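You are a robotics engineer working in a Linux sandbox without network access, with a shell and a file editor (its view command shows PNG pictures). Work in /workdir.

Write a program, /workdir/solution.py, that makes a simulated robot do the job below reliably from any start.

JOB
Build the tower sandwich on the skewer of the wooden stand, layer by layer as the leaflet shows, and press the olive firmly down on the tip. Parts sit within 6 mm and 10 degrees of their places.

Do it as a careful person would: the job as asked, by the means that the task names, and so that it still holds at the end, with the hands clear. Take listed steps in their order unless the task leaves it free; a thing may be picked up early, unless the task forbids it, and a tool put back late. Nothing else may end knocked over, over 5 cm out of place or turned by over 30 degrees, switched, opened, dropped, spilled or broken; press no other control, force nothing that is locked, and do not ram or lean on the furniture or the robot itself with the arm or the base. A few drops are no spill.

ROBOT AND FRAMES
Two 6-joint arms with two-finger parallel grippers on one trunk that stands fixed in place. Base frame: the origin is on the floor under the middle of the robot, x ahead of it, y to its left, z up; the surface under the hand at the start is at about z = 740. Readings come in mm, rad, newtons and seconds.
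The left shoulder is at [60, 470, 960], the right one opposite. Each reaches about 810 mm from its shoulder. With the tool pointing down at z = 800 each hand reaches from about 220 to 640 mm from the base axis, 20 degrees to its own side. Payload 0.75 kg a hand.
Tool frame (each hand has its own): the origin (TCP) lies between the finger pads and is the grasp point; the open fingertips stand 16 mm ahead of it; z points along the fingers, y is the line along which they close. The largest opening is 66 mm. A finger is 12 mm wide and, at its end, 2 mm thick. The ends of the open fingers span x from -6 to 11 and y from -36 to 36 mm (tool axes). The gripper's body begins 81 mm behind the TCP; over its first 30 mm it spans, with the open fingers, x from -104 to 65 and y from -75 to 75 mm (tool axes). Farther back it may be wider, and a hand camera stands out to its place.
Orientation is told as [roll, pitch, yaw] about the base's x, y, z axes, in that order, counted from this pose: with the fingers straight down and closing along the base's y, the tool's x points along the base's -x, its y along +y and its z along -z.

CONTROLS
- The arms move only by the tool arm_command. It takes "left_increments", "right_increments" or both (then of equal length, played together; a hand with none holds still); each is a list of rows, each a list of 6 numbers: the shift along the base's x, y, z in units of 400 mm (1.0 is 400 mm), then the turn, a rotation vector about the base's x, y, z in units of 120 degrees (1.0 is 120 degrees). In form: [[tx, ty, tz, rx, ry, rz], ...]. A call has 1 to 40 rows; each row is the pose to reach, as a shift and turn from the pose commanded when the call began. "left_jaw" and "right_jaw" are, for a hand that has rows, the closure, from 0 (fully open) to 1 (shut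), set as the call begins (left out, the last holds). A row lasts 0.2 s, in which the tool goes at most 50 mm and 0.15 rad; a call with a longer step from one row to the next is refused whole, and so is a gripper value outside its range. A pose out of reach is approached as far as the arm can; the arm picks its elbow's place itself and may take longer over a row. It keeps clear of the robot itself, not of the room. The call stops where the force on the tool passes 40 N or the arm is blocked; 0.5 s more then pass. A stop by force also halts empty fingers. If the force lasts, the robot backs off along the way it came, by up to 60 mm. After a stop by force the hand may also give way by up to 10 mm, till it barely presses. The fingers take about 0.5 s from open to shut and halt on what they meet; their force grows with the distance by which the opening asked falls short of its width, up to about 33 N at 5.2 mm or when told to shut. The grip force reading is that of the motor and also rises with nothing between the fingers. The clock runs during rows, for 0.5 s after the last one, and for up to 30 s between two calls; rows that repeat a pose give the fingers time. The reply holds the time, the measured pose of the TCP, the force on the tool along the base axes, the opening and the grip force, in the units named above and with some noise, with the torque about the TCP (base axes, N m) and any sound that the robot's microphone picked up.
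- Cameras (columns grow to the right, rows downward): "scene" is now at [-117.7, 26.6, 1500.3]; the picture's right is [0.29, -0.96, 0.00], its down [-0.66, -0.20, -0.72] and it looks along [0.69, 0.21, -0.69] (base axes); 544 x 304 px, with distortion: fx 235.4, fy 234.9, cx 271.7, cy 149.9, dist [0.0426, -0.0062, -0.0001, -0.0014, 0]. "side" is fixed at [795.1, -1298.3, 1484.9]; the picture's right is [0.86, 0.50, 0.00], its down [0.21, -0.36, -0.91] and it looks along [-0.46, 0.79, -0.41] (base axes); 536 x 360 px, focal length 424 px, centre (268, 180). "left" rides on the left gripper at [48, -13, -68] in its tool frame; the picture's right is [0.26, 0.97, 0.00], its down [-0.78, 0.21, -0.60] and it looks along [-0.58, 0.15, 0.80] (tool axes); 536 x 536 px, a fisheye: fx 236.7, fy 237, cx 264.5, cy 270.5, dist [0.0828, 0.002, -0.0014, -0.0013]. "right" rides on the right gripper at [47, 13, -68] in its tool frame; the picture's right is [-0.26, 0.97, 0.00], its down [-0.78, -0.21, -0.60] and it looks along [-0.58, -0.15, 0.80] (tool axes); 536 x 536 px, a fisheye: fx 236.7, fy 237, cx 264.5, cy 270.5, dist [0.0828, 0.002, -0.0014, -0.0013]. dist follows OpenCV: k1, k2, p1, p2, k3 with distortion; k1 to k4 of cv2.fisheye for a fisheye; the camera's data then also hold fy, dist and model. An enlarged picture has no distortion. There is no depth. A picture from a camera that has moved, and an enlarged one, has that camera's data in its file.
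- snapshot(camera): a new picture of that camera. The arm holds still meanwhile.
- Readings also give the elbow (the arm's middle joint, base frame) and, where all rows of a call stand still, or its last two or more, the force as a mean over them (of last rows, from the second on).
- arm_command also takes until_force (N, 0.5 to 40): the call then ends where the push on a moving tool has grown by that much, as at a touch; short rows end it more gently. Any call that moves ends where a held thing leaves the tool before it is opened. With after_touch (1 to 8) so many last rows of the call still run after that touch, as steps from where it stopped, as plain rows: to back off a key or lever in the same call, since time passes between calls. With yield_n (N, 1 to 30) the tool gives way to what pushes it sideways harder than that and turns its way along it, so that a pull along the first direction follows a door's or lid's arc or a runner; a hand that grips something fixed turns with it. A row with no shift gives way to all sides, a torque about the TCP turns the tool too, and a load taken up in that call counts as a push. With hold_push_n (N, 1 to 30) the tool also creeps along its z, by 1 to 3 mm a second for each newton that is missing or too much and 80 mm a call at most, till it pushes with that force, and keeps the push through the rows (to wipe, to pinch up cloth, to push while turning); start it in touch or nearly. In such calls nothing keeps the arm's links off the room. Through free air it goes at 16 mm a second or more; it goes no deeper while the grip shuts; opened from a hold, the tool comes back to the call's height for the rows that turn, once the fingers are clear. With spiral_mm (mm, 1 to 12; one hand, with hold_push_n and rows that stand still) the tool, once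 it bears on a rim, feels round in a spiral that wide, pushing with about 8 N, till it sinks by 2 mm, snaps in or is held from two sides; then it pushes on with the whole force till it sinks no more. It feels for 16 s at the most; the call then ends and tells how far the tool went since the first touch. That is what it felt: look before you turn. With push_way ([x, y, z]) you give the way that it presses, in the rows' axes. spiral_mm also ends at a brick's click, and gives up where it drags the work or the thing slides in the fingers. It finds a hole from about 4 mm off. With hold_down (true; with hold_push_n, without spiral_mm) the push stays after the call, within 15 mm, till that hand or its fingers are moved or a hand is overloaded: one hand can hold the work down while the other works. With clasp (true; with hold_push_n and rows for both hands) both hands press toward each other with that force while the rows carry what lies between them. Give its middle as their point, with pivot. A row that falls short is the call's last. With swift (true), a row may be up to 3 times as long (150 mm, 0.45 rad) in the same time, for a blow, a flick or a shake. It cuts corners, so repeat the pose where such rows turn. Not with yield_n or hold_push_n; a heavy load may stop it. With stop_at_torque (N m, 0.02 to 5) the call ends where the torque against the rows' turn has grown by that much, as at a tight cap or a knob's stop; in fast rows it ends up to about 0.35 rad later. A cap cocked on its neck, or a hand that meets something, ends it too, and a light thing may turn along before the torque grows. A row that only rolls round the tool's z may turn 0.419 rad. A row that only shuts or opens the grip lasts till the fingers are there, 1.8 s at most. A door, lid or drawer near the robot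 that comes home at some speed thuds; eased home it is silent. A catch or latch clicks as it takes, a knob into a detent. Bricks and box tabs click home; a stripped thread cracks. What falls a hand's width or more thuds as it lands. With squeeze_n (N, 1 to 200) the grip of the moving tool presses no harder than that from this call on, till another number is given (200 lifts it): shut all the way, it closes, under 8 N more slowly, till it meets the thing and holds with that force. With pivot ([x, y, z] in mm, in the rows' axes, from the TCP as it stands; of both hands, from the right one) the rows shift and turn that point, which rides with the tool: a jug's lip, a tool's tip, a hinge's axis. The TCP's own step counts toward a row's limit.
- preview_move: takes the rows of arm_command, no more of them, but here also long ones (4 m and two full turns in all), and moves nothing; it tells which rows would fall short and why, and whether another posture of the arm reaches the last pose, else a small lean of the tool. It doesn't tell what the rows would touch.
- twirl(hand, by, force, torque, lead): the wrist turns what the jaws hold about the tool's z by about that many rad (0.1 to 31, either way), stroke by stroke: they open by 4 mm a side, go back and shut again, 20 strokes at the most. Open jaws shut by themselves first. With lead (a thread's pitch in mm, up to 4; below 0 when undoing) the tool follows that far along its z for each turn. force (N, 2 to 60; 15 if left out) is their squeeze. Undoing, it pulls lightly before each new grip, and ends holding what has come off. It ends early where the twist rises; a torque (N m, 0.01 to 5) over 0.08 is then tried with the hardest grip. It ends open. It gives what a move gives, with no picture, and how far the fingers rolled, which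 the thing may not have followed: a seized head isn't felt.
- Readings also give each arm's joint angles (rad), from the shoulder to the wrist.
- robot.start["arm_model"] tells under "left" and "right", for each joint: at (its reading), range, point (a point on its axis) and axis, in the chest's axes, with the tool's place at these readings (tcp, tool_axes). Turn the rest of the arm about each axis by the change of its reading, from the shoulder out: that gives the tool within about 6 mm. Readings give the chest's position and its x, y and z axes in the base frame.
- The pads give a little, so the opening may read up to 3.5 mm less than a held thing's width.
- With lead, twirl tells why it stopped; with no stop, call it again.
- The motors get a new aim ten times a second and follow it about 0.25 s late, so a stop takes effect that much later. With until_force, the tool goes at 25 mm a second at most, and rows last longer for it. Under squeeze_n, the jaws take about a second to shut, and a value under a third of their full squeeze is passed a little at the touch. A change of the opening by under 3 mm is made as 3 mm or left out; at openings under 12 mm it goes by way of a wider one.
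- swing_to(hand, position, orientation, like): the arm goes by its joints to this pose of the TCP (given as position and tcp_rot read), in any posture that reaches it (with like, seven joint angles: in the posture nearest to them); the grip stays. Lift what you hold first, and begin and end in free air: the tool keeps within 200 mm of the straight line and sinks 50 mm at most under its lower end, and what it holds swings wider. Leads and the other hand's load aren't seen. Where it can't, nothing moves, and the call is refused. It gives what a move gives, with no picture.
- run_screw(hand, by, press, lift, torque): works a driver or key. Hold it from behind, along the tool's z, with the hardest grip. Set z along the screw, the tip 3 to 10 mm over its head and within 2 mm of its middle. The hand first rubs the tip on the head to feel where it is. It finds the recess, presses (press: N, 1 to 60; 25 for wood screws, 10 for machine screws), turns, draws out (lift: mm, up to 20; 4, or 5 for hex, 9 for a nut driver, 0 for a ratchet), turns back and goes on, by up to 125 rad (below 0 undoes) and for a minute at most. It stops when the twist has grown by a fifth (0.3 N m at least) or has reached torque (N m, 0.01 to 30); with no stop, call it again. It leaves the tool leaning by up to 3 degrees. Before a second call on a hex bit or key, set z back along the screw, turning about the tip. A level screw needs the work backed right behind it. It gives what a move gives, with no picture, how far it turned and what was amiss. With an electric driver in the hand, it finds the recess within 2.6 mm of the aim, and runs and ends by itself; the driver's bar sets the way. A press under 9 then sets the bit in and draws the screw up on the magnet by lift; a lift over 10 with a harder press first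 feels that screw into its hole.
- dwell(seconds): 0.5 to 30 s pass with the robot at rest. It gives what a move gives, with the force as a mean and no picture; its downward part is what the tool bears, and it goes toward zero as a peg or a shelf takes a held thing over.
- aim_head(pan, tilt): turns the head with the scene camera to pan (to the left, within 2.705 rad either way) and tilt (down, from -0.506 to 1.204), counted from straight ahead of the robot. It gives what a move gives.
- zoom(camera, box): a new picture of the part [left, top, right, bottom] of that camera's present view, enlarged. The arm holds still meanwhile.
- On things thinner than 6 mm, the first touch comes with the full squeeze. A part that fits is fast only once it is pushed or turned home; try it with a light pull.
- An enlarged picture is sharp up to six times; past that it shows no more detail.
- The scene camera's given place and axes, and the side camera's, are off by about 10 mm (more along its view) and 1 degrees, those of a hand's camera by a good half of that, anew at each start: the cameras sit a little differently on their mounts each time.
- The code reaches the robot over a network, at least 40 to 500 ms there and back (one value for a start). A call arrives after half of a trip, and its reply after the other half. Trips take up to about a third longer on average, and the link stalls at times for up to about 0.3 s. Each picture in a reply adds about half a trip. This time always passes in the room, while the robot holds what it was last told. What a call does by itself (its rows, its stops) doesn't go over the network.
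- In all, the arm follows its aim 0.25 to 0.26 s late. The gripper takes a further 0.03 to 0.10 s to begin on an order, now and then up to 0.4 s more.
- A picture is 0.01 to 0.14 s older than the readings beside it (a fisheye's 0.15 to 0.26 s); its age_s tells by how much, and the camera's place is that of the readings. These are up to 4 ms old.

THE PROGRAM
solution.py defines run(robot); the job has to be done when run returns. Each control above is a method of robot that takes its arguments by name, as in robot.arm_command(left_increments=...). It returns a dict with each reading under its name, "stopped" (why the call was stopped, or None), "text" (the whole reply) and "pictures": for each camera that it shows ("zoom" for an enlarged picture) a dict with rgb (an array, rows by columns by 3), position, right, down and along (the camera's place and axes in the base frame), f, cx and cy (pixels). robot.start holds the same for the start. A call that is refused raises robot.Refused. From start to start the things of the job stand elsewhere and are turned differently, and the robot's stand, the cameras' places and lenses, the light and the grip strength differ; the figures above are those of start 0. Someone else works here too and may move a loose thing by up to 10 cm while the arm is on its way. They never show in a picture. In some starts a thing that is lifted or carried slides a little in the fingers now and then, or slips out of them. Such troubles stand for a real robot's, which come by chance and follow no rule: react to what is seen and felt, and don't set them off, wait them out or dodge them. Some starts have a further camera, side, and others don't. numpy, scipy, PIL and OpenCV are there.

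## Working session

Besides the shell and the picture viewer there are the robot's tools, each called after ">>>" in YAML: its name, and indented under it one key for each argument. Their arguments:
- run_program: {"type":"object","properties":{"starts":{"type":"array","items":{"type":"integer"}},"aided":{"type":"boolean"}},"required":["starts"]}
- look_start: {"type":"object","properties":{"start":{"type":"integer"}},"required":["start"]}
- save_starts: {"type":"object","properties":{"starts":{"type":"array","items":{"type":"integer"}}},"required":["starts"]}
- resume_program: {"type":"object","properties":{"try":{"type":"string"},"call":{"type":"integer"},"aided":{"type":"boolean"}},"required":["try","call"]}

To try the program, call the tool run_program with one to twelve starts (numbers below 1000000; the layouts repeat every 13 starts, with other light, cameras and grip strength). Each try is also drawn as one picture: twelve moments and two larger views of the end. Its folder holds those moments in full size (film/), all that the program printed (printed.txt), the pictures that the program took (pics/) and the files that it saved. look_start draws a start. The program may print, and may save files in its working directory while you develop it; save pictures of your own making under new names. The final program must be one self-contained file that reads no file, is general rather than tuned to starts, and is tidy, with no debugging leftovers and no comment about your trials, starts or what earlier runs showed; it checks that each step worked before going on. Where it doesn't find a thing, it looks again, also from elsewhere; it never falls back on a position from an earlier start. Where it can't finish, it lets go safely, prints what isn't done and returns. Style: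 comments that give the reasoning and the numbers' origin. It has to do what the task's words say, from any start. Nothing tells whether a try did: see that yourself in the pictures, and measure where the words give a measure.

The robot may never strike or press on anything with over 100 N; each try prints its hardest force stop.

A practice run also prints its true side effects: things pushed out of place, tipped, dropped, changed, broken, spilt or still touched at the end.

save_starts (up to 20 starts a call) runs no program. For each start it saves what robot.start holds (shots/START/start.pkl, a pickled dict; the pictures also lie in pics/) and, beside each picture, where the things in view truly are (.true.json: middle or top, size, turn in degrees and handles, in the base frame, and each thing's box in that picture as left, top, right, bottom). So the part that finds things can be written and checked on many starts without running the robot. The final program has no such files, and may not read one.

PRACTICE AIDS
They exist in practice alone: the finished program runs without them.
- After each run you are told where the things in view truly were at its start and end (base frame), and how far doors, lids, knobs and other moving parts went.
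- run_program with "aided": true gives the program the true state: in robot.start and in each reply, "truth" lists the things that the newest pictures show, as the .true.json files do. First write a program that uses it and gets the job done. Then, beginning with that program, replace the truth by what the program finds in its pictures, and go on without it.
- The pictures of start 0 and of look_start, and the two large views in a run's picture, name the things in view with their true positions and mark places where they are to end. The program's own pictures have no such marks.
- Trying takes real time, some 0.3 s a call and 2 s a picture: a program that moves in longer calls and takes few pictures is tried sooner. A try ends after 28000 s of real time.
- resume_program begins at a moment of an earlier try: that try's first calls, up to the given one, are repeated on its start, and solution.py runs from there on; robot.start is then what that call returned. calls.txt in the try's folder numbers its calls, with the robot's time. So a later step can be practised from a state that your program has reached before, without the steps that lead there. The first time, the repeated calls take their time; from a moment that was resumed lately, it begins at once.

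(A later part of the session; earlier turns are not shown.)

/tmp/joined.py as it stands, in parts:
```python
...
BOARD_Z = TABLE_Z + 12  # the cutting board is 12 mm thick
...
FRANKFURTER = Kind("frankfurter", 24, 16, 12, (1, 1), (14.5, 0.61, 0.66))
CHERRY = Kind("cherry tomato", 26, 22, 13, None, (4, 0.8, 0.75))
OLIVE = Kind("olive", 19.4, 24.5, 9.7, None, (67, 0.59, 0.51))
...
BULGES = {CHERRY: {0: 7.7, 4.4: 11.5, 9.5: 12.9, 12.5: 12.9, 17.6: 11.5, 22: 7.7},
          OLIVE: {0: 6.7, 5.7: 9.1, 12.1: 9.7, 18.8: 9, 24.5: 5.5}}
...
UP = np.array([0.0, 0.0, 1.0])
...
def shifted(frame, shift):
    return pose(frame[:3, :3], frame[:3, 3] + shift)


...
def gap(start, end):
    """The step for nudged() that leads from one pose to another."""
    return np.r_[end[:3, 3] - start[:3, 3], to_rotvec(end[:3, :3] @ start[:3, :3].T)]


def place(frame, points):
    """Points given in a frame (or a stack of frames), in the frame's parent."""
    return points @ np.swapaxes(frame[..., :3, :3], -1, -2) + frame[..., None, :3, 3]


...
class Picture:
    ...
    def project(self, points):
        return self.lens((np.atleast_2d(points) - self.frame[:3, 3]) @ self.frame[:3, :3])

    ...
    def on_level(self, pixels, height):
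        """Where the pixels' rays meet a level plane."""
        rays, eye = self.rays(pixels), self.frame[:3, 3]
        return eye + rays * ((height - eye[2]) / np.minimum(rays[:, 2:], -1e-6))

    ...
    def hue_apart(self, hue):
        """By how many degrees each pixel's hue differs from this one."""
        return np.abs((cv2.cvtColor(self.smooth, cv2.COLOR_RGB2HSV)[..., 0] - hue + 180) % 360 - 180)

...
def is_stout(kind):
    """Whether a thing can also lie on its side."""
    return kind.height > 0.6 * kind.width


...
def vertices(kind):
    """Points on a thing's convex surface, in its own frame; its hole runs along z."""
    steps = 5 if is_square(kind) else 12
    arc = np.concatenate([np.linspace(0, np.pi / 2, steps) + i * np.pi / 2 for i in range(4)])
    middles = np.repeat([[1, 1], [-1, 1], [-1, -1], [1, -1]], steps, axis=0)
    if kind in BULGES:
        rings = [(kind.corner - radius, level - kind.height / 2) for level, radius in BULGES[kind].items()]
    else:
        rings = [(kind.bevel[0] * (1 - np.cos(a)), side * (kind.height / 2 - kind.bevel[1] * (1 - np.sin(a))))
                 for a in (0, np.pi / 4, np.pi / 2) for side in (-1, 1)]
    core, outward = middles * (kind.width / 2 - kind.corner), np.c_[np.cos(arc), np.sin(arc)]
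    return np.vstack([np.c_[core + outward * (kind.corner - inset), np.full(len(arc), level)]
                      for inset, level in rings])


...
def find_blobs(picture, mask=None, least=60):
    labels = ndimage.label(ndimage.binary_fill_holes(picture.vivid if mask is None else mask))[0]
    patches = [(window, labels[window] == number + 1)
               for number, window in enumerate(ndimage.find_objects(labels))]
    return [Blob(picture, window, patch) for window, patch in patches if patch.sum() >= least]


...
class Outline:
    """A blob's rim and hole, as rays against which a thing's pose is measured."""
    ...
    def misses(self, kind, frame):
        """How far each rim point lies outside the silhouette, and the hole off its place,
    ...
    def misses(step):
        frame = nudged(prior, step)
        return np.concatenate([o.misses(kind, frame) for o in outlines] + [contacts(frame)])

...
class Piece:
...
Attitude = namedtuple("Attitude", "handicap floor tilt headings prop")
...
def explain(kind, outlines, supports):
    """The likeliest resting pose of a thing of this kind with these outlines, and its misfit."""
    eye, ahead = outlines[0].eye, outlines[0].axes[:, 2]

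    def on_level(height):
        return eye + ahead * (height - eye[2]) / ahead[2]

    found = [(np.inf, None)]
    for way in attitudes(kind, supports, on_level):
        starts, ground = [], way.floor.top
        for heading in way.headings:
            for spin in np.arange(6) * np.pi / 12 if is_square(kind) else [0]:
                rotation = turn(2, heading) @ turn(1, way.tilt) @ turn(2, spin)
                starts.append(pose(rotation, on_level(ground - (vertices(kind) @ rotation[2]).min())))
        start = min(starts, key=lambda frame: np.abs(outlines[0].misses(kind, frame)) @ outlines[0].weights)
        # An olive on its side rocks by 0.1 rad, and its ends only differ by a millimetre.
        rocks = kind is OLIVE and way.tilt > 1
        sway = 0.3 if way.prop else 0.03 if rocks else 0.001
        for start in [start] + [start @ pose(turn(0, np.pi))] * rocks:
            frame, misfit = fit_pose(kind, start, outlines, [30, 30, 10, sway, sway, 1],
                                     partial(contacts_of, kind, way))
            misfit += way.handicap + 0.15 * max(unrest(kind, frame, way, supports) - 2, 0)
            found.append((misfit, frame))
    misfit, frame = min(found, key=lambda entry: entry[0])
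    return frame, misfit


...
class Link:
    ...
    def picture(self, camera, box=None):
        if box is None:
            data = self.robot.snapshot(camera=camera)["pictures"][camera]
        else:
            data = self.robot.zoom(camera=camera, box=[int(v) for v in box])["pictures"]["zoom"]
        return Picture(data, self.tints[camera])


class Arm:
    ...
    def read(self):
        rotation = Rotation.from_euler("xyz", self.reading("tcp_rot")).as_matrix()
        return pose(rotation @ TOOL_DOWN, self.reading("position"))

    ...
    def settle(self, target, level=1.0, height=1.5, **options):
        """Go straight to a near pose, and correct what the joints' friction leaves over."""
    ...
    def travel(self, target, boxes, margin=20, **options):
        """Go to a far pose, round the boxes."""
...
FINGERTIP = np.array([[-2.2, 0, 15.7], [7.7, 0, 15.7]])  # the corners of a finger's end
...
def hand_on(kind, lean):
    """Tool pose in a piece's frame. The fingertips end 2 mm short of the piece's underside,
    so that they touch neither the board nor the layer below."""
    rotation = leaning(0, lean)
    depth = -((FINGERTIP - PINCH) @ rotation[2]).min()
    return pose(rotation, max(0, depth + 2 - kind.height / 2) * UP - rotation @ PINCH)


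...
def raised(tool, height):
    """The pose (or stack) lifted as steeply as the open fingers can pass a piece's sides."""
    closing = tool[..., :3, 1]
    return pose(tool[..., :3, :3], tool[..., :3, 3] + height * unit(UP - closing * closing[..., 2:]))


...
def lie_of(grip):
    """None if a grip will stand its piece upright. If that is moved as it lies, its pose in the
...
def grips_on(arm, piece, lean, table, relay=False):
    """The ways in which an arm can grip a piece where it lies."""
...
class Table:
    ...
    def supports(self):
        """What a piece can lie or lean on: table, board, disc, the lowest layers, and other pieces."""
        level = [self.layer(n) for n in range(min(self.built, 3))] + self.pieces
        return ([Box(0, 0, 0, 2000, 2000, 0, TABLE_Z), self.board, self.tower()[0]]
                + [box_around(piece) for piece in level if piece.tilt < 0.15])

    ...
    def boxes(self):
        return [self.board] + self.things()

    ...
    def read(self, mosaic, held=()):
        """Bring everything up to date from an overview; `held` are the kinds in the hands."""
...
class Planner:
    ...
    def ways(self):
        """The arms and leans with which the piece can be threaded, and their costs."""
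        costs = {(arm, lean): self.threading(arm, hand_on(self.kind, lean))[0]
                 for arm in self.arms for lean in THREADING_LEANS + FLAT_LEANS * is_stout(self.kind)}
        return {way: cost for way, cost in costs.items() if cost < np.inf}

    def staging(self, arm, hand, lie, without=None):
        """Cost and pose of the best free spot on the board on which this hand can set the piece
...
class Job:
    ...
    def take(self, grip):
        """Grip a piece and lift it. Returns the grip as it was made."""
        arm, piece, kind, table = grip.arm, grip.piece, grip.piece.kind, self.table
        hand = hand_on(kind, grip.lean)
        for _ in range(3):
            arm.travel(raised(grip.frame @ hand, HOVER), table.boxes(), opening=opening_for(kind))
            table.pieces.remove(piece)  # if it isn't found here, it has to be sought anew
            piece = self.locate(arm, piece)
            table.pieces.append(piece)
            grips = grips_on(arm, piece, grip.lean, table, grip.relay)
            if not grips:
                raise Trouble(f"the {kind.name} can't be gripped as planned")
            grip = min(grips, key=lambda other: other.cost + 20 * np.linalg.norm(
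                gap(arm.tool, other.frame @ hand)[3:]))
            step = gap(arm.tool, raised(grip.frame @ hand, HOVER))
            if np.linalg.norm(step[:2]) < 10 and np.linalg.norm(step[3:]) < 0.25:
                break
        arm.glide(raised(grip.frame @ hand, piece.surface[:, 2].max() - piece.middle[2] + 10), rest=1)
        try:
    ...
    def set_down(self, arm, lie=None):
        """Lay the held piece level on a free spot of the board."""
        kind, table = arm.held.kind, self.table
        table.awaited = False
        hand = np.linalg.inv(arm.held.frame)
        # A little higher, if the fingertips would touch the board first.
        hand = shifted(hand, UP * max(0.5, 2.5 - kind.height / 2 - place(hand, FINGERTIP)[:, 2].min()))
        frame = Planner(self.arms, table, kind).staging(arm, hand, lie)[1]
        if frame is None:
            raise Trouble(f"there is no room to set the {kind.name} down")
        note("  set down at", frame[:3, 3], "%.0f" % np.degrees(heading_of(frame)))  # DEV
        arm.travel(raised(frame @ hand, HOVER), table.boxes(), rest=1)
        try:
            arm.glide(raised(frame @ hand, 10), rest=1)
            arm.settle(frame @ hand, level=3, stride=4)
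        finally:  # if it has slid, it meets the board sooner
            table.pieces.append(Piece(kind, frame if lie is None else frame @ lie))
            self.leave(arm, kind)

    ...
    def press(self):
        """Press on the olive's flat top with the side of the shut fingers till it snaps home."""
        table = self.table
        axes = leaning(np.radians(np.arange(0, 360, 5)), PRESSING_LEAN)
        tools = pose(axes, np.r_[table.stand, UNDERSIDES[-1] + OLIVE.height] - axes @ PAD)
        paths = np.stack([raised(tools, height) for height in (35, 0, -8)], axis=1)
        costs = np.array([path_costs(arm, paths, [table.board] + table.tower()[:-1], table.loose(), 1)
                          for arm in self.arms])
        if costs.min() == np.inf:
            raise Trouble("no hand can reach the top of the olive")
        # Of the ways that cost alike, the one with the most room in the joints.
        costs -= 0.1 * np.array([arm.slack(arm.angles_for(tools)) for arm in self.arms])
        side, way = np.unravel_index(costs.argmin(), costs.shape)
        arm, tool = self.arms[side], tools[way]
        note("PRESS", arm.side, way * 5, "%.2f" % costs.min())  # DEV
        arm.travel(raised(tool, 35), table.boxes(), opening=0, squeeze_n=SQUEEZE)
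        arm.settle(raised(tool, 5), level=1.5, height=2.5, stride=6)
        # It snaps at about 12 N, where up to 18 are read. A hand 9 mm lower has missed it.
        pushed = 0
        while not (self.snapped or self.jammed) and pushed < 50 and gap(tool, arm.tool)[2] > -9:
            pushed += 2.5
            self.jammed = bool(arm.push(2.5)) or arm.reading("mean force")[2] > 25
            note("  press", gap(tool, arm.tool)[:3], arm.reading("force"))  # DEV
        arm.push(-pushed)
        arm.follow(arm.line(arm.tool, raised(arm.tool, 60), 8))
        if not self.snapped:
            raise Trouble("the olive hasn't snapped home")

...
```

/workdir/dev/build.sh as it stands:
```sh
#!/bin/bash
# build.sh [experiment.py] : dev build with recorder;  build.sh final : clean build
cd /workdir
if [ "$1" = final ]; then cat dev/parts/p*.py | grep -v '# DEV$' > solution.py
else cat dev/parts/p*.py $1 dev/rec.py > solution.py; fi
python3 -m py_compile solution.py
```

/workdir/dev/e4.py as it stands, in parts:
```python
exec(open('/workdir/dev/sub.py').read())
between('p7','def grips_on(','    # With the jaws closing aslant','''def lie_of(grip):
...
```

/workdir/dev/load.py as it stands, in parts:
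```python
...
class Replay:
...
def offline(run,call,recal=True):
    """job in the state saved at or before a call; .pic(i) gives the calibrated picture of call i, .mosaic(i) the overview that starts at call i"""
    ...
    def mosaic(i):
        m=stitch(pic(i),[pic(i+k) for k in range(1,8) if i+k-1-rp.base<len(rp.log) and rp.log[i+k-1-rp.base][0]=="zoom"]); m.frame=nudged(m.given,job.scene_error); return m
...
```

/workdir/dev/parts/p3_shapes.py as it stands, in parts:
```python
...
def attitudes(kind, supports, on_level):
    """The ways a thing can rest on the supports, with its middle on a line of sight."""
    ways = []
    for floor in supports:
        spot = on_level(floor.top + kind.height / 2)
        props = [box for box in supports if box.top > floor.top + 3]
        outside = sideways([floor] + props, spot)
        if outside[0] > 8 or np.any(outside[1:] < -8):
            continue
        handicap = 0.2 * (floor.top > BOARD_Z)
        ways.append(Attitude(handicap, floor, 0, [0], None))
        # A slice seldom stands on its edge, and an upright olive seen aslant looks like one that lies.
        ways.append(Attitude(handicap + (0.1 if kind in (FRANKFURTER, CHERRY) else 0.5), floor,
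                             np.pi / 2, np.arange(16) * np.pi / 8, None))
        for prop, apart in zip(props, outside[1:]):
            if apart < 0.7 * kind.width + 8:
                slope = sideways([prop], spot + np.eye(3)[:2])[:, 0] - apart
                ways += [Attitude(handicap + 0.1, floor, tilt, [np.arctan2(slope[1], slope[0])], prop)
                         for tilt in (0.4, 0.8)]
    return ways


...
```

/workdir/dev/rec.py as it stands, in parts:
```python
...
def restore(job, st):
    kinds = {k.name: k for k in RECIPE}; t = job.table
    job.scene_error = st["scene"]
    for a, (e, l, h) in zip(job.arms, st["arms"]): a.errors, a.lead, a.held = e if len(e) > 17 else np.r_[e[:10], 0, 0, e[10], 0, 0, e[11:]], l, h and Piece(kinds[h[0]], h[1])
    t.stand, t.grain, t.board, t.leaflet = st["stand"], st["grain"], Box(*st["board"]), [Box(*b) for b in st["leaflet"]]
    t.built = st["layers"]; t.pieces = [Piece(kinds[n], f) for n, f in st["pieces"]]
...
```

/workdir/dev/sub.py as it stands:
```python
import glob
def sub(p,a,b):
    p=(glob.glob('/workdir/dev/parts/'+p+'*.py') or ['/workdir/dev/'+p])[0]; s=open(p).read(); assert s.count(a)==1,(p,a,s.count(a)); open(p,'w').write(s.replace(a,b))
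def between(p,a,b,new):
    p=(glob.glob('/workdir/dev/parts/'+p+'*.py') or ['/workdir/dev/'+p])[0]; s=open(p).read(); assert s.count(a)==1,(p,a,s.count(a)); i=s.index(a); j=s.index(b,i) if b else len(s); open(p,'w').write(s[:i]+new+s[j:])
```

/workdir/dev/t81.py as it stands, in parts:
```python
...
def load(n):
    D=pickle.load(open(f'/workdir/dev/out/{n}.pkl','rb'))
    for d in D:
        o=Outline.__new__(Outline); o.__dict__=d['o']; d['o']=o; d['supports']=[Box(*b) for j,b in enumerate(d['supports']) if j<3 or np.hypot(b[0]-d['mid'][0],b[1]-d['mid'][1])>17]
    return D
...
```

```bash
cd /workdir && cat > /tmp/e.py <<'EOF'
exec(open('/workdir/dev/sub.py').read())
sub('pa','''            grips = grips_on(arm, piece, grip.lean, table, grip.relay)
''','''            grips = [other for other in grips_on(arm, piece, grip.lean, table, grip.relay)
                     if (lie_of(other) is None) == (lie_of(grip) is None)]
''')
sub('pa','''        hand = np.linalg.inv(arm.held.frame)
        # A little higher, if the fingertips would touch the board first.
        hand = shifted(hand, UP * max(0.5, 2.5 - kind.height / 2 - place(hand, FINGERTIP)[:, 2].min()))
''','''        hand, level = np.linalg.inv(arm.held.frame), (kind.height if lie is None else kind.width) / 2
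        # A little higher, if the fingertips would touch the board first.
        hand = shifted(hand, UP * max(0.5, 2.5 - level - place(hand, FINGERTIP)[:, 2].min()))
''')
sub('pa','for height in (35, 0, -8)]','for height in (38, 0, -5)]')
sub('pa','arm.travel(raised(tool, 35), table.boxes(), opening=0','arm.travel(raised(tool, 38), table.boxes(), opening=0')
sub('pa','arm.settle(raised(tool, 5), level=1.5, height=2.5','arm.settle(raised(tool, 7.5), level=1.5, height=2.5')
sub('pa','A hand 9 mm lower has missed it.','A hand 7 mm lower has missed it.')
sub('pa','gap(tool, arm.tool)[2] > -9:','gap(tool, arm.tool)[2] > -7:')
between('p3','''    if kind in BULGES:''','''    core, outward''','''    if kind in BULGES:
        rings = [(kind.corner - radius, z - kind.height / 2) for z, radius in BULGES[kind].items()]
    else:
        rounding = [kind.bevel * (1 - np.array([np.cos(a), np.sin(a)])) for a in np.radians([0, 45, 90])]
        rings = [(inset, side * (kind.height / 2 - drop)) for inset, drop in rounding for side in (-1, 1)]
''')
sub('p3','''        start = min(starts, key=lambda frame: np.abs(outlines[0].misses(kind, frame)) @ outlines[0].weights)
''','''        start = min(starts, key=lambda frame: np.abs(first.misses(kind, frame)) @ first.weights)
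''')
sub('p3','''    eye, ahead = outlines[0].eye, outlines[0].axes[:, 2]
''','''    first = outlines[0]
    eye, ahead = first.eye, first.axes[:, 2]
''')
EOF
python3 /tmp/e.py && awk 'length>104 && !/# DEV/ {print FILENAME": "$0}' dev/parts/*.py; cat > dev/t83.py <<'EOF'
# overview: margin between the upright and the lying explanation of the olive
exec(open('/workdir/dev/load.py').read())
import re
def note(*a): pass
def both(blob,supports):
    o=Outline(blob,blob.picture.on_level(blob.middle,BOARD_Z+2)[0]); r=[]
    global attitudes
    full=attitudes
    for f in (lambda w:w.tilt==0,lambda w:w.tilt>1):
        attitudes=lambda *a:[w._replace(handicap=0) for w in full(*a) if f(w)]
        r.append(explain(OLIVE,[o],supports))
    attitudes=full
    return r,o
for run in sys.argv[1:]:
    job=offline(run,100); rp=job.rp
    states=pickle.load(open(f'/workdir/runs/{run}/state.pkl','rb'))['states']
    lines=open(f'/workdir/runs/{run}/log.txt').read().split('\n'); seen=set()
    for n,l in enumerate(lines):
        m=re.match(r' *(\d+) LAYER (?:\d+ )?olive at \((.*?)\)',l)
        if not m or m[2] in seen: continue
        seen.add(m[2]); c=int(m[1]); mid=np.array(eval(m[2]),float)
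        if len(seen)>9: break
        nxt=[x for x in lines[n+1:n+4] if 'locate' in x]
        if not nxt or rp.log[c-8][0]!='snapshot': continue
        restore(job,[s for s in states if s['call']<=c][-1]); M=job.mosaic(c-7)
        px=M.project(mid[None])[0]; b=min(find_blobs(M,M.vivid&(M.hue_apart(67)<25),200),key=lambda b:np.linalg.norm(b.middle-px),default=None)
        if b is None or np.linalg.norm(b.middle-px)>20: continue
        r,o=both(b,job.table.supports()[:3])
        print(run[-9:],c,mid[:2],'up %.2f lying %.2f'%(r[0][1],r[1][1]),'H'*(o.hole is not None),r[1][0][:3,2],'|',nxt[0].split('] [')[1])
EOF
python3 dev/t83.py 055_start1010 055_start1012 055_start1007 $(ls runs | grep -E "^0(54|47|41)_")
```

```text
dev/parts/p3_shapes.py:         rounding = [kind.bevel * (1 - np.array([np.cos(a), np.sin(a)])) for a in np.radians([0, 45, 90])]
dev/parts/p3_shapes.py:         rings = [(inset, side * (kind.height / 2 - drop)) for inset, drop in rounding for side in (-1, 1)]
dev/parts/p9_plan.py:                 cost = self.staging(grip.arm, hand_on(self.kind, grip.lean), lie_of(grip), grip.piece)[0]
start1010 143 [657. -53.] up 0.19 lying 0.19  [-1.    0.07 -0.01] | -0.  0.  1.] 0.11
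start1010 169 [372.  99.] up 0.14 lying 0.68  [-0.99 -0.17  0.01] | -0.  0.  1.] 0.10
start1010 187 [446. -27.] up 0.88 lying 0.20  [-0.93  0.36  0.01] | -0.92  0.4  -0.  ] 1.78
start1010 207 [420.  12.] up 1.65 lying 0.52  [-0.07 -1.    0.02] | -0.05  1.    0.  ] 0.76
start1010 234 [372.  74.] up 1.10 lying 0.21  [0.9  0.43 0.  ] | 0.9  0.44 0.  ] 1.41
start1010 257 [373.  98.] up 1.29 lying 0.23  [0.78 0.62 0.  ] |  0.76  0.65 -0.  ] 1.35
start1010 274 [374.  99.] up 1.30 lying 0.23  [0.78 0.62 0.  ] | 0.76 0.66 0.  ] 0.70
start1010 297 [367. 150.] up 0.66 lying 0.05  [-0.97 -0.24 -0.01] |  0.97  0.23 -0.  ] 1.38
start1010 318 [594. 212.] up 1.89 lying 0.11  [-0.48  0.88  0.01] | -0.53  0.85  0.  ] 1.32
start1012 142 [576. -79.] up 0.08 lying 0.09  [-0.99  0.1   0.01] | 0. 0. 1.] 0.11
start1012 161 [531. -48.] up 1.70 lying 0.21  [-0.46 -0.89 -0.01] |  0.36  0.93 -0.  ] 1.39
start1012 181 [350. -49.] up 1.90 lying 0.17 H [ 0.69 -0.73 -0.01] | -0.69  0.73  0.  ] 1.39
start1012 203 [352. -50.] up 1.70 lying 0.18  [ 0.66 -0.76 -0.  ] | -0.67  0.75  0.  ] 0.80
start1012 226 [351. -52.] up 0.14 lying 0.77  [ 1.   -0.02 -0.  ] |  0. -0.  1.] 0.12
start1012 244 [451. -66.] up 1.75 lying 0.35  [-0.06 -1.   -0.03] | 0.01 1.   0.  ] 1.29
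start1012 269 [401. 177.] up 1.57 lying 0.27  [-0.04 -1.   -0.01] | -0.05  1.    0.  ] 1.27
start1012 292 [402. 175.] up 1.66 lying 0.22  [-0.08 -1.   -0.01] | -0.  1.  0.] 1.27
start1012 316 [400. 178.] up 1.60 lying 0.20  [-0.19 -0.98 -0.  ] | 0.1  0.99 0.  ] 1.27
start1007 142 [619. -11.] up 0.38 lying 0.36  [-1.    0.04 -0.01] |  0. -0.  1.] 0.09
start1007 164 [404.  89.] up 1.85 lying 0.42 H [ 0.65  0.76 -0.01] |  0.64  0.76 -0.  ] 0.82
start1007 190 [367.  74.] up 0.14 lying 0.67  [ 0.99  0.12 -0.01] | -0.  0.  1.] 0.13
start1007 208 [447. 189.] up 1.44 lying 0.41 H [ 0.71  0.7  -0.01] |  0.69  0.72 -0.  ] 0.83
start1007 228 [363.  74.] up 0.12 lying 0.66  [ 0.99  0.14 -0.01] | -0.  0.  1.] 0.16
start1007 247 [489. 151.] up 0.65 lying 0.18  [-0.91 -0.42 -0.01] | 0.92 0.4  0.  ] 1.64
start1007 259 [494. 153.] up 0.64 lying 0.19  [-0.91 -0.42 -0.01] |  0.92  0.39 -0.  ] 1.43
start1007 282 [366.  73.] up 1.70 lying 0.12  [-0.05  1.   -0.02] | -0.04  1.   -0.  ] 0.77
start1007 302 [365.  76.] up 0.14 lying 0.68  [ 0.99  0.11 -0.01] | -0.  0.  1.] 0.19
start1008 790 [593. -15.] up 0.11 lying 0.09  [-1.   -0.01  0.01] | -0.  0.  1.] 0.11
start1009 738 [567. -40.] up 0.08 lying 0.09  [-1.    0.03  0.02] | -0. -0.  1.] 0.16
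start1010 893 [657. -52.] up 0.23 lying 0.20  [-1.    0.06 -0.01] | 0. 0. 1.] 0.12
start1010 919 [398.  76.] up 0.21 lying 0.68  [-0.99 -0.11  0.01] | -0.  0.  1.] 0.09
start1011 880 [562. 173.] up 0.07 lying 0.07  [-0.97 -0.24  0.01] | 0. 0. 1.] 0.17
start1012 766 [568. -57.] up 1.78 lying 0.23  [ 0.23  0.97 -0.01] | 0.25 0.97 0.  ] 1.57
start1012 786 [423. -24.] up 0.85 lying 0.18  [-0.99 -0.16 -0.01] |  0.98  0.18 -0.  ] 1.47
start1012 797 [427. -25.] up 0.85 lying 0.18  [-0.99 -0.16 -0.  ] |  0.98  0.18 -0.  ] 1.44
start1012 817 [352. -47.] up 0.85 lying 0.07  [-1.    0.03 -0.  ] |  1.   -0.02  0.  ] 1.37
start1012 828 [354. -47.] up 0.86 lying 0.08  [-1.    0.03 -0.  ] |  1.   -0.03 -0.  ] 1.42
start1012 850 [350. -50.] up 0.88 lying 0.09  [-1.  0. -0.] |  1.    0.01 -0.  ] 1.40
start1012 861 [353. -50.] up 0.89 lying 0.09  [-1.  0. -0.] |  1.   -0.02 -0.  ] 1.64
start1012 883 [396. 174.] up 0.67 lying 0.34 H [ 0.89  0.45 -0.03] | 0.89 0.46 0.  ] 1.55
start1014 142 [616.  28.] up 0.07 lying 0.05  [-1.   -0.04  0.  ] | -0.  0.  1.] 0.76
start1014 911 [393. 124.] up 0.24 lying 0.61  [ 0.98  0.2  -0.01] | -0.  0.  1.] 0.16
start1027 141 [617.  28.] up 0.07 lying 0.05  [-1.   -0.04 -0.  ] | -0.  0.  1.] 0.92
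start1027 890 [393. 126.] up 0.19 lying 0.57  [ 0.99  0.16 -0.01] | -0.  0.  1.] 0.13
```

```bash
cd /workdir && cat > /tmp/e.py <<'EOF'
exec(open('/workdir/dev/sub.py').read())
between('p3','''        rounding = [kind.bevel''','''    core, outward''','''        slopes = np.radians([0, 45, 90])
        edge = kind.bevel * (1 - np.c_[np.cos(slopes), np.sin(slopes)])
        rings = [(inset, side * (kind.height / 2 - drop)) for inset, drop in edge for side in (-1, 1)]
''')
sub('p3','''        ways.append(Attitude(handicap + (0.1 if kind in (FRANKFURTER, CHERRY) else 0.5), floor,
                             np.pi / 2, np.arange(16) * np.pi / 8, None))''','''        ways.append(Attitude(handicap + (0.15 if is_stout(kind) else 0.5), floor,
                             np.pi / 2, np.arange(16) * np.pi / 8, None))''')
sub('p9','''                cost = self.staging(grip.arm, hand_on(self.kind, grip.lean), lie_of(grip), grip.piece)[0]
''','''                hand = hand_on(self.kind, grip.lean)
                cost = self.staging(grip.arm, hand, lie_of(grip), grip.piece)[0]
''')
EOF
python3 /tmp/e.py && python3 dev/t81.py lying | head -8 && dev/build.sh dev/exp_lying.py
```

```text
olive 0 32 median [0.12 0.07 1.32] max [1.37 1.35 2.53]
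olive 1 370 median [1.35 0.39 4.44] max [ 1.81  1.06 13.6 ]
cherry tomato 0 9 median [0.13 0.12 2.23] max [0.2  0.15 3.81]
cherry tomato 1 29 median [0.55 0.37 2.57] max [ 1.12  0.82 11.1 ]
frankfurter 0 11 median [0.76 0.76 2.18] max [ 2.29  2.3  15.57]
frankfurter 1 7 median [0.99 0.81 7.06] max [ 2.33  1.47 10.97]
changed [] 15
130 055_start1007 453 fra [0.01 1.   0.  ] 1.12 [-0.91  0.42  0.  ] 1.47
```

>>> run_program:
  starts: [1012,1009,1010,1005,1007,1003]

```text
start 1012: the program ran to its end; ended at 1250 s after 636 calls; force stops 0; side effects: none; picture: runs/056_start1012/film.png
truly, at the start (base frame, mm): wooden skewer stand middle [404.0, 54.0, 874.0], turned 2.0 degrees; large toast square middle [560.0, 340.0, 758.0], turned -90.0 degrees; chicken patty middle [567.0, 202.0, 758.0], turned 5.0 degrees; cheddar square middle [292.0, -96.0, 753.0], turned -99.0 degrees; tomato round middle [599.0, -317.0, 756.0], turned 106.0 degrees; large toast square middle [582.0, 459.0, 758.0], turned 52.0 degrees; omelette square middle [465.0, 245.0, 757.0], turned -91.0 degrees; sausage round middle [488.0, -230.0, 757.0], turned 149.0 degrees; tomato round middle [408.0, -297.0, 756.0], turned 92.0 degrees; medium toast square middle [381.0, 317.0, 758.0], turned 42.0 degrees; cheddar square middle [666.0, -209.0, 744.0], turned -169.0 degrees; sausage round middle [558.0, -195.0, 757.0], turned -81.0 degrees; cucumber round middle [339.0, -240.0, 756.0], turned 53.0 degrees; medium toast square middle [353.0, 509.0, 758.0], turned 5.0 degrees; cucumber round middle [375.0, -160.0, 756.0], turned -86.0 degrees; small toast square middle [313.0, 189.0, 758.0], turned -62.0 degrees
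truly, at the end (base frame, mm): wooden skewer stand middle [404.0, 54.0, 874.0], turned 2.0 degrees; large toast square middle [560.0, 340.0, 758.0], turned -90.0 degrees; chicken patty middle [567.0, 202.0, 758.0], turned 5.0 degrees; cheddar square middle [292.0, -96.0, 753.0], turned -99.0 degrees; tomato round middle [599.0, -317.0, 756.0], turned 106.0 degrees; large toast square middle [582.0, 459.0, 758.0], turned 52.0 degrees; omelette square middle [465.0, 245.0, 757.0], turned -91.0 degrees; sausage round middle [488.0, -230.0, 757.0], turned 149.0 degrees; tomato round middle [408.0, -297.0, 756.0], turned 92.0 degrees; medium toast square middle [381.0, 317.0, 758.0], turned 42.0 degrees; cheddar square middle [666.0, -209.0, 744.0], turned -169.0 degrees; sausage round middle [558.0, -195.0, 757.0], turned -81.0 degrees; cucumber round middle [339.0, -240.0, 756.0], turned 53.0 degrees; medium toast square middle [353.0, 509.0, 758.0], turned 5.0 degrees; cucumber round middle [375.0, -160.0, 756.0], turned -86.0 degrees; small toast square middle [313.0, 189.0, 758.0], turned -62.0 degrees
real 1006 s {'arm_command': 645, 'aim_head': 0, 'dwell': 1, 'snapshot': 81, 'zoom': 133} cpu 117 MB 520

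start 1009: the program ran to its end; ended at 1210 s after 707 calls; force stops 0; side effects: none; picture: runs/056_start1009/film.png
truly, at the start (base frame, mm): wooden skewer stand middle [442.0, 95.0, 874.0], turned 166.0 degrees; large toast square middle [601.0, 332.0, 758.0], turned -90.0 degrees; chicken patty middle [620.0, 197.0, 758.0], turned -179.0 degrees; cheddar square middle [465.0, -167.0, 756.0], turned 30.0 degrees; tomato round middle [651.0, -316.0, 756.0], turned 68.0 degrees; large toast square middle [531.0, 503.0, 758.0], turned -43.0 degrees; omelette square middle [506.0, 238.0, 757.0], turned -91.0 degrees; sausage round middle [505.0, -296.0, 757.0], turned 1.0 degrees; tomato round middle [636.0, -170.0, 756.0], turned -11.0 degrees; medium toast square middle [345.0, 360.0, 758.0], turned 78.0 degrees; cheddar square middle [606.0, 84.0, 756.0], turned 64.0 degrees; sausage round middle [562.0, -189.0, 757.0], turned -75.0 degrees; cucumber round middle [431.0, -257.0, 756.0], turned 0.0 degrees; medium toast square middle [432.0, 519.0, 758.0], turned -93.0 degrees; cucumber round middle [380.0, -318.0, 756.0], turned -138.0 degrees; small toast square middle [345.0, 479.0, 758.0], turned -87.0 degrees
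truly, at the end (base frame, mm): wooden skewer stand middle [442.0, 95.0, 874.0], turned 166.0 degrees; large toast square middle [601.0, 332.0, 758.0], turned -90.0 degrees; chicken patty middle [620.0, 197.0, 758.0], turned -179.0 degrees; cheddar square middle [465.0, -167.0, 756.0], turned 29.0 degrees; tomato round middle [651.0, -316.0, 756.0], turned 68.0 degrees; large toast square middle [531.0, 503.0, 758.0], turned -43.0 degrees; omelette square middle [506.0, 238.0, 757.0], turned -91.0 degrees; sausage round middle [505.0, -296.0, 757.0], turned 1.0 degrees; tomato round middle [636.0, -170.0, 756.0], turned -11.0 degrees; medium toast square middle [345.0, 360.0, 758.0], turned 78.0 degrees; cheddar square middle [606.0, 84.0, 756.0], turned 64.0 degrees; sausage round middle [562.0, -189.0, 757.0], turned -75.0 degrees; cucumber round middle [431.0, -257.0, 756.0], turned 0.0 degrees; medium toast square middle [432.0, 519.0, 758.0], turned -93.0 degrees; cucumber round middle [380.0, -318.0, 756.0], turned -138.0 degrees; small toast square middle [345.0, 479.0, 758.0], turned -87.0 degrees
real 1007 s {'arm_command': 659, 'aim_head': 1, 'dwell': 1, 'snapshot': 75, 'zoom': 122} cpu 130 MB 530

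start 1010: the program ran to its end; ended at 809 s after 993 calls; force stops 0; side effects: none; picture: runs/056_start1010/film.png
truly, at the start (base frame, mm): wooden skewer stand middle [500.0, 140.0, 874.0], turned -90.0 degrees; large toast square middle [642.0, 382.0, 758.0], turned 165.0 degrees; chicken patty middle [610.0, 295.0, 758.0], turned -84.0 degrees; cheddar square middle [469.0, -292.0, 756.0], turned 165.0 degrees; tomato round middle [626.0, -144.0, 756.0], turned 5.0 degrees; large toast square middle [633.0, 516.0, 758.0], turned -121.0 degrees; omelette square middle [515.0, 295.0, 757.0], turned -91.0 degrees; sausage round middle [682.0, -266.0, 752.0], turned 20.0 degrees; tomato round middle [598.0, -269.0, 756.0], turned 79.0 degrees; medium toast square middle [473.0, 386.0, 758.0], turned -117.0 degrees; cheddar square middle [623.0, 130.0, 756.0], turned -63.0 degrees; sausage round middle [515.0, -110.0, 757.0], turned -86.0 degrees; cucumber round middle [509.0, -194.0, 756.0], turned 128.0 degrees; medium toast square middle [523.0, 536.0, 758.0], turned 60.0 degrees; cucumber round middle [418.0, -138.0, 756.0], turned -82.0 degrees; small toast square middle [403.0, 280.0, 758.0], turned -84.0 degrees
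truly, at the end (base frame, mm): wooden skewer stand middle [500.0, 140.0, 874.0], turned -90.0 degrees; large toast square middle [642.0, 382.0, 758.0], turned 165.0 degrees; chicken patty middle [610.0, 295.0, 758.0], turned -84.0 degrees; cheddar square middle [469.0, -292.0, 756.0], turned 165.0 degrees; tomato round middle [626.0, -144.0, 756.0], turned 5.0 degrees; large toast square middle [633.0, 516.0, 758.0], turned -121.0 degrees; omelette square middle [515.0, 295.0, 757.0], turned -91.0 degrees; sausage round middle [682.0, -266.0, 752.0], turned 20.0 degrees; tomato round middle [598.0, -269.0, 756.0], turned 79.0 degrees; medium toast square middle [473.0, 386.0, 758.0], turned -117.0 degrees; cheddar square middle [623.0, 130.0, 756.0], turned -63.0 degrees; sausage round middle [515.0, -110.0, 757.0], turned -86.0 degrees; cucumber round middle [509.0, -194.0, 756.0], turned 128.0 degrees; medium toast square middle [523.0, 536.0, 758.0], turned 60.0 degrees; cucumber round middle [418.0, -138.0, 756.0], turned -82.0 degrees; small toast square middle [403.0, 280.0, 758.0], turned -84.0 degrees
real 1013 s {'arm_command': 268, 'aim_head': 1, 'dwell': 1, 'snapshot': 176, 'zoom': 294} cpu 242 MB 542

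start 1005: the program ran to its end; ended at 883 s after 794 calls; force stops 0; side effects: none; picture: runs/056_start1005/film.png
truly, at the start (base frame, mm): wooden skewer stand middle [438.0, 41.0, 874.0], turned -91.0 degrees; large toast square middle [677.0, 368.0, 746.0], turned -16.0 degrees; chicken patty middle [568.0, 125.0, 758.0], turned -171.0 degrees; cheddar square middle [291.0, -118.0, 756.0], turned -23.0 degrees; tomato round middle [608.0, -321.0, 754.0], turned 58.0 degrees; large toast square middle [546.0, 339.0, 758.0], turned -113.0 degrees; omelette square middle [468.0, 204.0, 757.0], turned 125.0 degrees; sausage round middle [474.0, -231.0, 757.0], turned -141.0 degrees; tomato round middle [543.0, -211.0, 756.0], turned -92.0 degrees; medium toast square middle [358.0, 284.0, 758.0], turned 104.0 degrees; cheddar square middle [508.0, -113.0, 756.0], turned 87.0 degrees; sausage round middle [430.0, -363.0, 757.0], turned 164.0 degrees; cucumber round middle [357.0, -358.0, 756.0], turned -108.0 degrees; medium toast square middle [345.0, 414.0, 758.0], turned -12.0 degrees; cucumber round middle [383.0, -280.0, 756.0], turned -64.0 degrees; small toast square middle [297.0, 94.0, 758.0], turned -158.0 degrees
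truly, at the end (base frame, mm): wooden skewer stand middle [438.0, 41.0, 874.0], turned -91.0 degrees; large toast square middle [677.0, 368.0, 746.0], turned -16.0 degrees; chicken patty middle [568.0, 125.0, 758.0], turned -171.0 degrees; cheddar square middle [291.0, -118.0, 756.0], turned -23.0 degrees; tomato round middle [608.0, -321.0, 754.0], turned 58.0 degrees; large toast square middle [546.0, 339.0, 758.0], turned -113.0 degrees; omelette square middle [468.0, 204.0, 757.0], turned 125.0 degrees; sausage round middle [474.0, -231.0, 757.0], turned -141.0 degrees; tomato round middle [543.0, -211.0, 756.0], turned -92.0 degrees; medium toast square middle [358.0, 284.0, 758.0], turned 104.0 degrees; cheddar square middle [508.0, -113.0, 756.0], turned 87.0 degrees; sausage round middle [430.0, -363.0, 757.0], turned 164.0 degrees; cucumber round middle [357.0, -358.0, 756.0], turned -108.0 degrees; medium toast square middle [345.0, 414.0, 758.0], turned -12.0 degrees; cucumber round middle [383.0, -280.0, 756.0], turned -64.0 degrees; small toast square middle [297.0, 94.0, 758.0], turned -158.0 degrees
real 930 s {'arm_command': 396, 'aim_head': 0, 'dwell': 0, 'snapshot': 126, 'zoom': 199} cpu 184 MB 529

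start 1007: the program ran to its end; ended at 1301 s after 723 calls; force stops 0; side effects: none; picture: runs/056_start1007/film.png
truly, at the start (base frame, mm): wooden skewer stand middle [450.0, -2.0, 874.0], turned -115.0 degrees; large toast square middle [600.0, 293.0, 758.0], turned -89.0 degrees; chicken patty middle [608.0, 86.0, 758.0], turned -121.0 degrees; cheddar square middle [438.0, -141.0, 756.0], turned -174.0 degrees; tomato round middle [372.0, -368.0, 756.0], turned 56.0 degrees; large toast square middle [625.0, 472.0, 758.0], turned -50.0 degrees; omelette square middle [506.0, 197.0, 757.0], turned -90.0 degrees; sausage round middle [511.0, -356.0, 757.0], turned -128.0 degrees; tomato round middle [628.0, -223.0, 756.0], turned 165.0 degrees; medium toast square middle [505.0, 292.0, 758.0], turned -89.0 degrees; cheddar square middle [748.0, -283.0, 744.0], turned 32.0 degrees; sausage round middle [465.0, -275.0, 757.0], turned 64.0 degrees; cucumber round middle [655.0, -339.0, 756.0], turned 10.0 degrees; medium toast square middle [426.0, 390.0, 758.0], turned -109.0 degrees; cucumber round middle [381.0, -265.0, 756.0], turned 86.0 degrees; small toast square middle [405.0, 236.0, 758.0], turned 133.0 degrees
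truly, at the end (base frame, mm): wooden skewer stand middle [450.0, -2.0, 874.0], turned -115.0 degrees; large toast square middle [600.0, 293.0, 758.0], turned -89.0 degrees; chicken patty middle [608.0, 86.0, 758.0], turned -121.0 degrees; cheddar square middle [438.0, -141.0, 756.0], turned -174.0 degrees; tomato round middle [372.0, -368.0, 756.0], turned 56.0 degrees; large toast square middle [625.0, 472.0, 758.0], turned -50.0 degrees; omelette square middle [506.0, 197.0, 757.0], turned -90.0 degrees; sausage round middle [511.0, -356.0, 757.0], turned -128.0 degrees; tomato round middle [628.0, -223.0, 756.0], turned 165.0 degrees; medium toast square middle [505.0, 292.0, 758.0], turned -89.0 degrees; cheddar square middle [748.0, -283.0, 744.0], turned 32.0 degrees; sausage round middle [465.0, -275.0, 757.0], turned 64.0 degrees; cucumber round middle [655.0, -339.0, 756.0], turned 10.0 degrees; medium toast square middle [426.0, 390.0, 758.0], turned -109.0 degrees; cucumber round middle [381.0, -265.0, 756.0], turned 86.0 degrees; small toast square middle [403.0, 239.0, 758.0], turned 130.0 degrees
real 1053 s {'arm_command': 685, 'aim_head': 1, 'dwell': 0, 'snapshot': 76, 'zoom': 135} cpu 128 MB 538

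start 1003: the program ran to its end; ended at 1225 s after 705 calls; force stops 0; side effects: none; picture: runs/056_start1003/film.png
truly, at the start (base frame, mm): wooden skewer stand middle [450.0, 90.0, 874.0], turned -90.0 degrees; large toast square middle [705.0, 395.0, 746.0], turned 20.0 degrees; chicken patty middle [573.0, 150.0, 758.0], turned -103.0 degrees; cheddar square middle [294.0, -53.0, 754.0], turned 129.0 degrees; tomato round middle [535.0, -241.0, 756.0], turned 157.0 degrees; large toast square middle [610.0, 513.0, 758.0], turned 53.0 degrees; omelette square middle [449.0, 230.0, 757.0], turned -114.0 degrees; sausage round middle [611.0, -315.0, 757.0], turned 6.0 degrees; tomato round middle [560.0, -160.0, 756.0], turned -91.0 degrees; medium toast square middle [305.0, 372.0, 758.0], turned -100.0 degrees; cheddar square middle [710.0, -192.0, 744.0], turned 87.0 degrees; sausage round middle [364.0, -219.0, 757.0], turned -100.0 degrees; cucumber round middle [419.0, -307.0, 756.0], turned -5.0 degrees; medium toast square middle [475.0, 419.0, 758.0], turned -43.0 degrees; cucumber round middle [375.0, -160.0, 756.0], turned -86.0 degrees; small toast square middle [314.0, 16.0, 758.0], turned -128.0 degrees
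truly, at the end (base frame, mm): wooden skewer stand middle [450.0, 90.0, 874.0], turned -90.0 degrees; large toast square middle [705.0, 395.0, 746.0], turned 20.0 degrees; chicken patty middle [573.0, 150.0, 758.0], turned -103.0 degrees; cheddar square middle [294.0, -53.0, 754.0], turned 129.0 degrees; tomato round middle [535.0, -241.0, 756.0], turned 157.0 degrees; large toast square middle [610.0, 513.0, 758.0], turned 53.0 degrees; omelette square middle [449.0, 230.0, 757.0], turned -114.0 degrees; sausage round middle [611.0, -315.0, 757.0], turned 6.0 degrees; tomato round middle [560.0, -160.0, 756.0], turned -91.0 degrees; medium toast square middle [305.0, 372.0, 758.0], turned -100.0 degrees; cheddar square middle [710.0, -192.0, 744.0], turned 87.0 degrees; sausage round middle [364.0, -219.0, 757.0], turned -100.0 degrees; cucumber round middle [419.0, -307.0, 756.0], turned -5.0 degrees; medium toast square middle [475.0, 419.0, 758.0], turned -43.0 degrees; cucumber round middle [375.0, -160.0, 756.0], turned -86.0 degrees; small toast square middle [314.0, 16.0, 758.0], turned -128.0 degrees
real 1005 s {'arm_command': 641, 'aim_head': 0, 'dwell': 0, 'snapshot': 76, 'zoom': 126} cpu 135 MB 527
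```

```bash
cd /workdir && for r in runs/056_*; do echo "== $r: $(grep -E 'FETCHED|FAILED' $r/log.txt | awk '{printf "%s%s ", substr($4,1,1), ($3=="FAILED"?"X":$NF)}')"; grep -h "Trouble\|Error" $r/log.txt | sed 's/^ *[0-9]* //' | cut -c1-110 | sort | uniq -c; done
```

```text
== runs/056_start1003: o0 o3 o1 o2 o1 o1 f0 f0 c0 c1 o1 o2 o1 o2 
      1 <run_path>.Trouble: the left arm doesn't get to its aim < set_down:2007 settle:924
      2 <run_path>.Trouble: the olive can't be gripped as planned < take:1936
== runs/056_start1005: o0 o1 o1 o1 o3 oX f0 f0 c0 c1 oX oX oX oX 
     45 <run_path>.Trouble: no grip < 
      2 <run_path>.Trouble: the olive can't be gripped as planned < take:1936
== runs/056_start1007: o0 o1 o1 o2 o2 o1 f0 f1 c0 c0 o2 o1 o2 o1 
== runs/056_start1009: o0 o3 o1 o2 o1 o1 f0 f1 c0 c1 o1 o1 o2 o1 
      1 <run_path>.Trouble: the olive can't be gripped as planned < take:1936
== runs/056_start1010: oX oX oX oX oX oX f0 f2 c0 c1 oX oX oX oX 
     90 <run_path>.Trouble: no grip < 
== runs/056_start1012: o0 o1 o1 o2 o1 o1 f0 f0 c0 c0 o0 o1 o3 o1 
      1 <run_path>.Trouble: the olive can't be gripped as planned < take:1936
```

```bash
cd /workdir && grep -v "^ *[0-9]* \(\[short\|agreeing\)" runs/056_start1010/log.txt | sed -n '1,22p' | cut -c1-140; echo; grep -B6 -m1 "no grip" runs/056_start1005/log.txt | cut -c1-150;  grep -A6 -m1 "no grip" runs/056_start1005/log.txt | cut -c1-150; grep -A4 "LAYER.*olive" runs/054_start1010/log.txt | head -5;  grep -A4 -m1 "LAYER.*olive" runs/055_start1010/log.txt
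```

```text
  14 table 0 [495.8  142.45] 88.7 19 []
  73 table 0 [498.71 140.33] 89.2 19 []
 135 table 0 [498.83 140.02] 89.2 19 []
 135 board [507.33 139.47  -0.   159.5  438.5    0.   752.  ] [[928.69  84.06  -0.08 200.   220.     0.   800.  ]]
 135 [-13.9   0.3  -5.4  28.8  -0.2 -40.3   0.1  -1.1   0.6  -0.3  -0.3   0.8  -2.    1.4   2.8   0.8  -0.8  10.2 -10.    6.1   2.9]
 135 [-17.6  -1.5  -5.   42.9  28.7  21.6  -1.5  -4.5   1.7   0.8   0.1  -0.6   0.2   2.6   3.5  -0.4  -0.7   2.8  -5.6   1.6   3.2]
 143 table 0 [498.86 140.01] 89.2 19 []
 143 <run_path>.Trouble: no grip < 
 151   found olive at (673, -54, 752) tilt 0.00
 151 table 0 [498.85 140.02] 89.2 19 []
 151 <run_path>.Trouble: no grip < 
 159   found olive at (673, -54, 752) tilt 0.00
 159 table 0 [498.83 140.  ] 89.2 19 []
 159 <run_path>.Trouble: no grip < 
 167   found olive at (673, -54, 752) tilt 0.00
 167 table 0 [498.83 140.  ] 89.2 19 []
 167 <run_path>.Trouble: no grip < 
 175   found olive at (673, -54, 752) tilt 0.00
 175 table 0 [498.85 140.01] 89.2 19 []
 175 <run_path>.Trouble: no grip < 
 183   found olive at (673, -54, 752) tilt 0.00
 183 table 0 [498.85 140.02] 89.2 19 []

 332   at grip [-0.01  0.18  0.67  0.08 -0.17  0.11]
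 335   held [ 0.25 -0.3 ] 0.67 swing 0.0 0.00 width 17.5 6.0
 335 found FETCHED olive 3
 336 DROP olive [605.75 -48.78 777.36]
 346   found olive at (618, -49, 750) tilt 1.57
 346 table 0 [438.49  47.72] 89.2 19 []
 346 <run_path>.Trouble: no grip < 
 346 <run_path>.Trouble: no grip < 
 354   found olive at (618, -49, 750) tilt 1.57
 354 table 0 [438.48  47.71] 89.2 19 []
 354 <run_path>.Trouble: no grip < 
 362   found olive at (618, -49, 750) tilt 1.57
 362 table 0 [438.48  47.71] 89.2 19 []
 362 <run_path>.Trouble: no grip < 
 893 LAYER 19 olive at (657, -52, 765) tilt 0.00 right lean -0.8 cost 8.1 heading -152 RELAY
 896   locate [ 3.24 -1.32  0.  ] [0. 0. 1.] 0.12
 896     both [ 3.24 -1.28 -0.02] [-0.  0.  1.] 0.27
 901   at grip [-2.02 -0.52 -4.69 -0.09  0.61 -0.01]
 903   set down at [397.69  75.   765.5 ] -150
 143 LAYER olive at (657, -53, 765) tilt 0.00 [-0.  0.  1.] right lean -0.8 cost 8.6 RELAY 
 145   locate [ 3.36 -1.06 -0.  ] [-0.  0.  1.] 0.11
 145     both [ 3.36 -1.02 -0.02] [-0.  0.  1.] 0.24
 147   locate [ 0.12 -0.02  0.03] [-0.  0.  1.] 0.08
 147     both [0.11 0.02 0.01] [-0.  0.  1.] 0.23
```

```bash
cd /workdir && grep -n -A34 "^def viewpoints" dev/parts/p5*; grep -n -A22 "def look" dev/parts/p4*; grep -h "lies where it can be gripped" runs/0[345]*/log.txt | wc -l;  grep -l "lies where it can be gripped" runs/0[345]*/log.txt
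```

```text
12:def viewpoints(arm, marks, boxes, count, draw, close=False):
13-    """Clear postures, as unlike each other as may be, from which many marks can be seen.
14-
15-    Before the calibration the readings may be 30 mm off, so the hand stays high and plain.
16-    The `close` postures are like those in which it grips and threads.
17-    """
18-    tries = 8000
19-    spots = np.c_[draw(260, 680, tries), draw(-430, 600, tries), draw(790, 1080, tries)]
20-    heading = np.arctan2(*(spots - arm.chain.shoulder).T[1::-1])
21-    if close:
22-        tools = pose(leaning(draw(-np.pi, np.pi, tries), draw(-1, -0.4, tries)), spots)
23-    else:
24-        tools = pose(leaning(heading + draw(-1.5, 1.5, tries), draw(-0.3, 0.85, tries)), spots)
25-    angles = arm.angles_for(tools)
26-    usable = arm.slack(angles) > 0.1
27-    tools, angles = tools[usable], angles[usable]
28-    in_tool = place(np.linalg.inv(tools), marks) - arm.mount[:3, 3]
29-    in_view = angle_between(in_tool, arm.mount[:3, 2]) < 0.95
30-    # The fingers hide what lies to the sides, ahead of the line to their tips.
31-    in_view &= (np.abs(in_tool[..., 1]) < 0.25 * np.linalg.norm(in_tool, axis=-1)) | (
32-        in_tool[..., 0] > -0.4 * in_tool[..., 2])
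33-    seen = np.sum(in_view & (np.linalg.norm(in_tool, axis=-1) < 420), axis=1)
34-    room = np.concatenate([arm.clearance(boxes, part) for part in np.array_split(angles, 20)])
35-    seen[room < (30 if close else 60)] = 0
36-    seen[arm.clearance(BODY, angles, table=False) < 15] = 0
37-    good = np.flatnonzero(seen >= min(5, np.sort(seen)[-4 * count]))
38-    features = np.c_[angles[good] * [1.5, 2, 2, 1, 1.5, 0.7], tools[good, 2, 3] / 150]
39-    chosen = [np.argmax(seen[good])]
40-    while len(chosen) < count:
41-        apart = np.linalg.norm(features[:, None] - features[chosen], axis=2)
42-        chosen.append(np.argmax(apart.min(axis=1)))
43-    tour, here = [], arm.angles
44-    while chosen:
45-        nearest = min(chosen, key=lambda i: np.abs(angles[good[i]] - here).sum())
46-        chosen.remove(nearest)
324:    def look(self, point=None, radius=0):
325-        """A picture from the hand; enlarged round a ball if one is given."""
326-        box = None
327-        if point is not None:
328-            self.lens.frame = self.tool @ self.camera
329-            middle = self.lens.project(point)[0]
330-            half = 250 * np.arctan2(radius, np.linalg.norm(point - self.lens.frame[:3, 3]))
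331-            half = np.clip(half, 45, 200)  # a box of 90 px is the sharp limit of six times
332-            middle = np.clip(middle, half, self.lens.size - half)
333-            box = np.r_[middle - half, middle + half]
334-        picture = self.link.picture(self.side, box)
335-        picture.angles = self.angles
336-        self.relocate(picture)
337-        return picture
338-
339-    def relocate(self, picture):
340-        picture.frame = (self.correction(picture.angles, self.errors) @ picture.given
341-                         @ self.mount_error(self.errors))
66
runs/036_start404/log.txt
runs/042_start701/log.txt
runs/042_start703/log.txt
runs/042_start706/log.txt
runs/048_start810/log.txt
runs/048_start812/log.txt
runs/049_start810/log.txt
```

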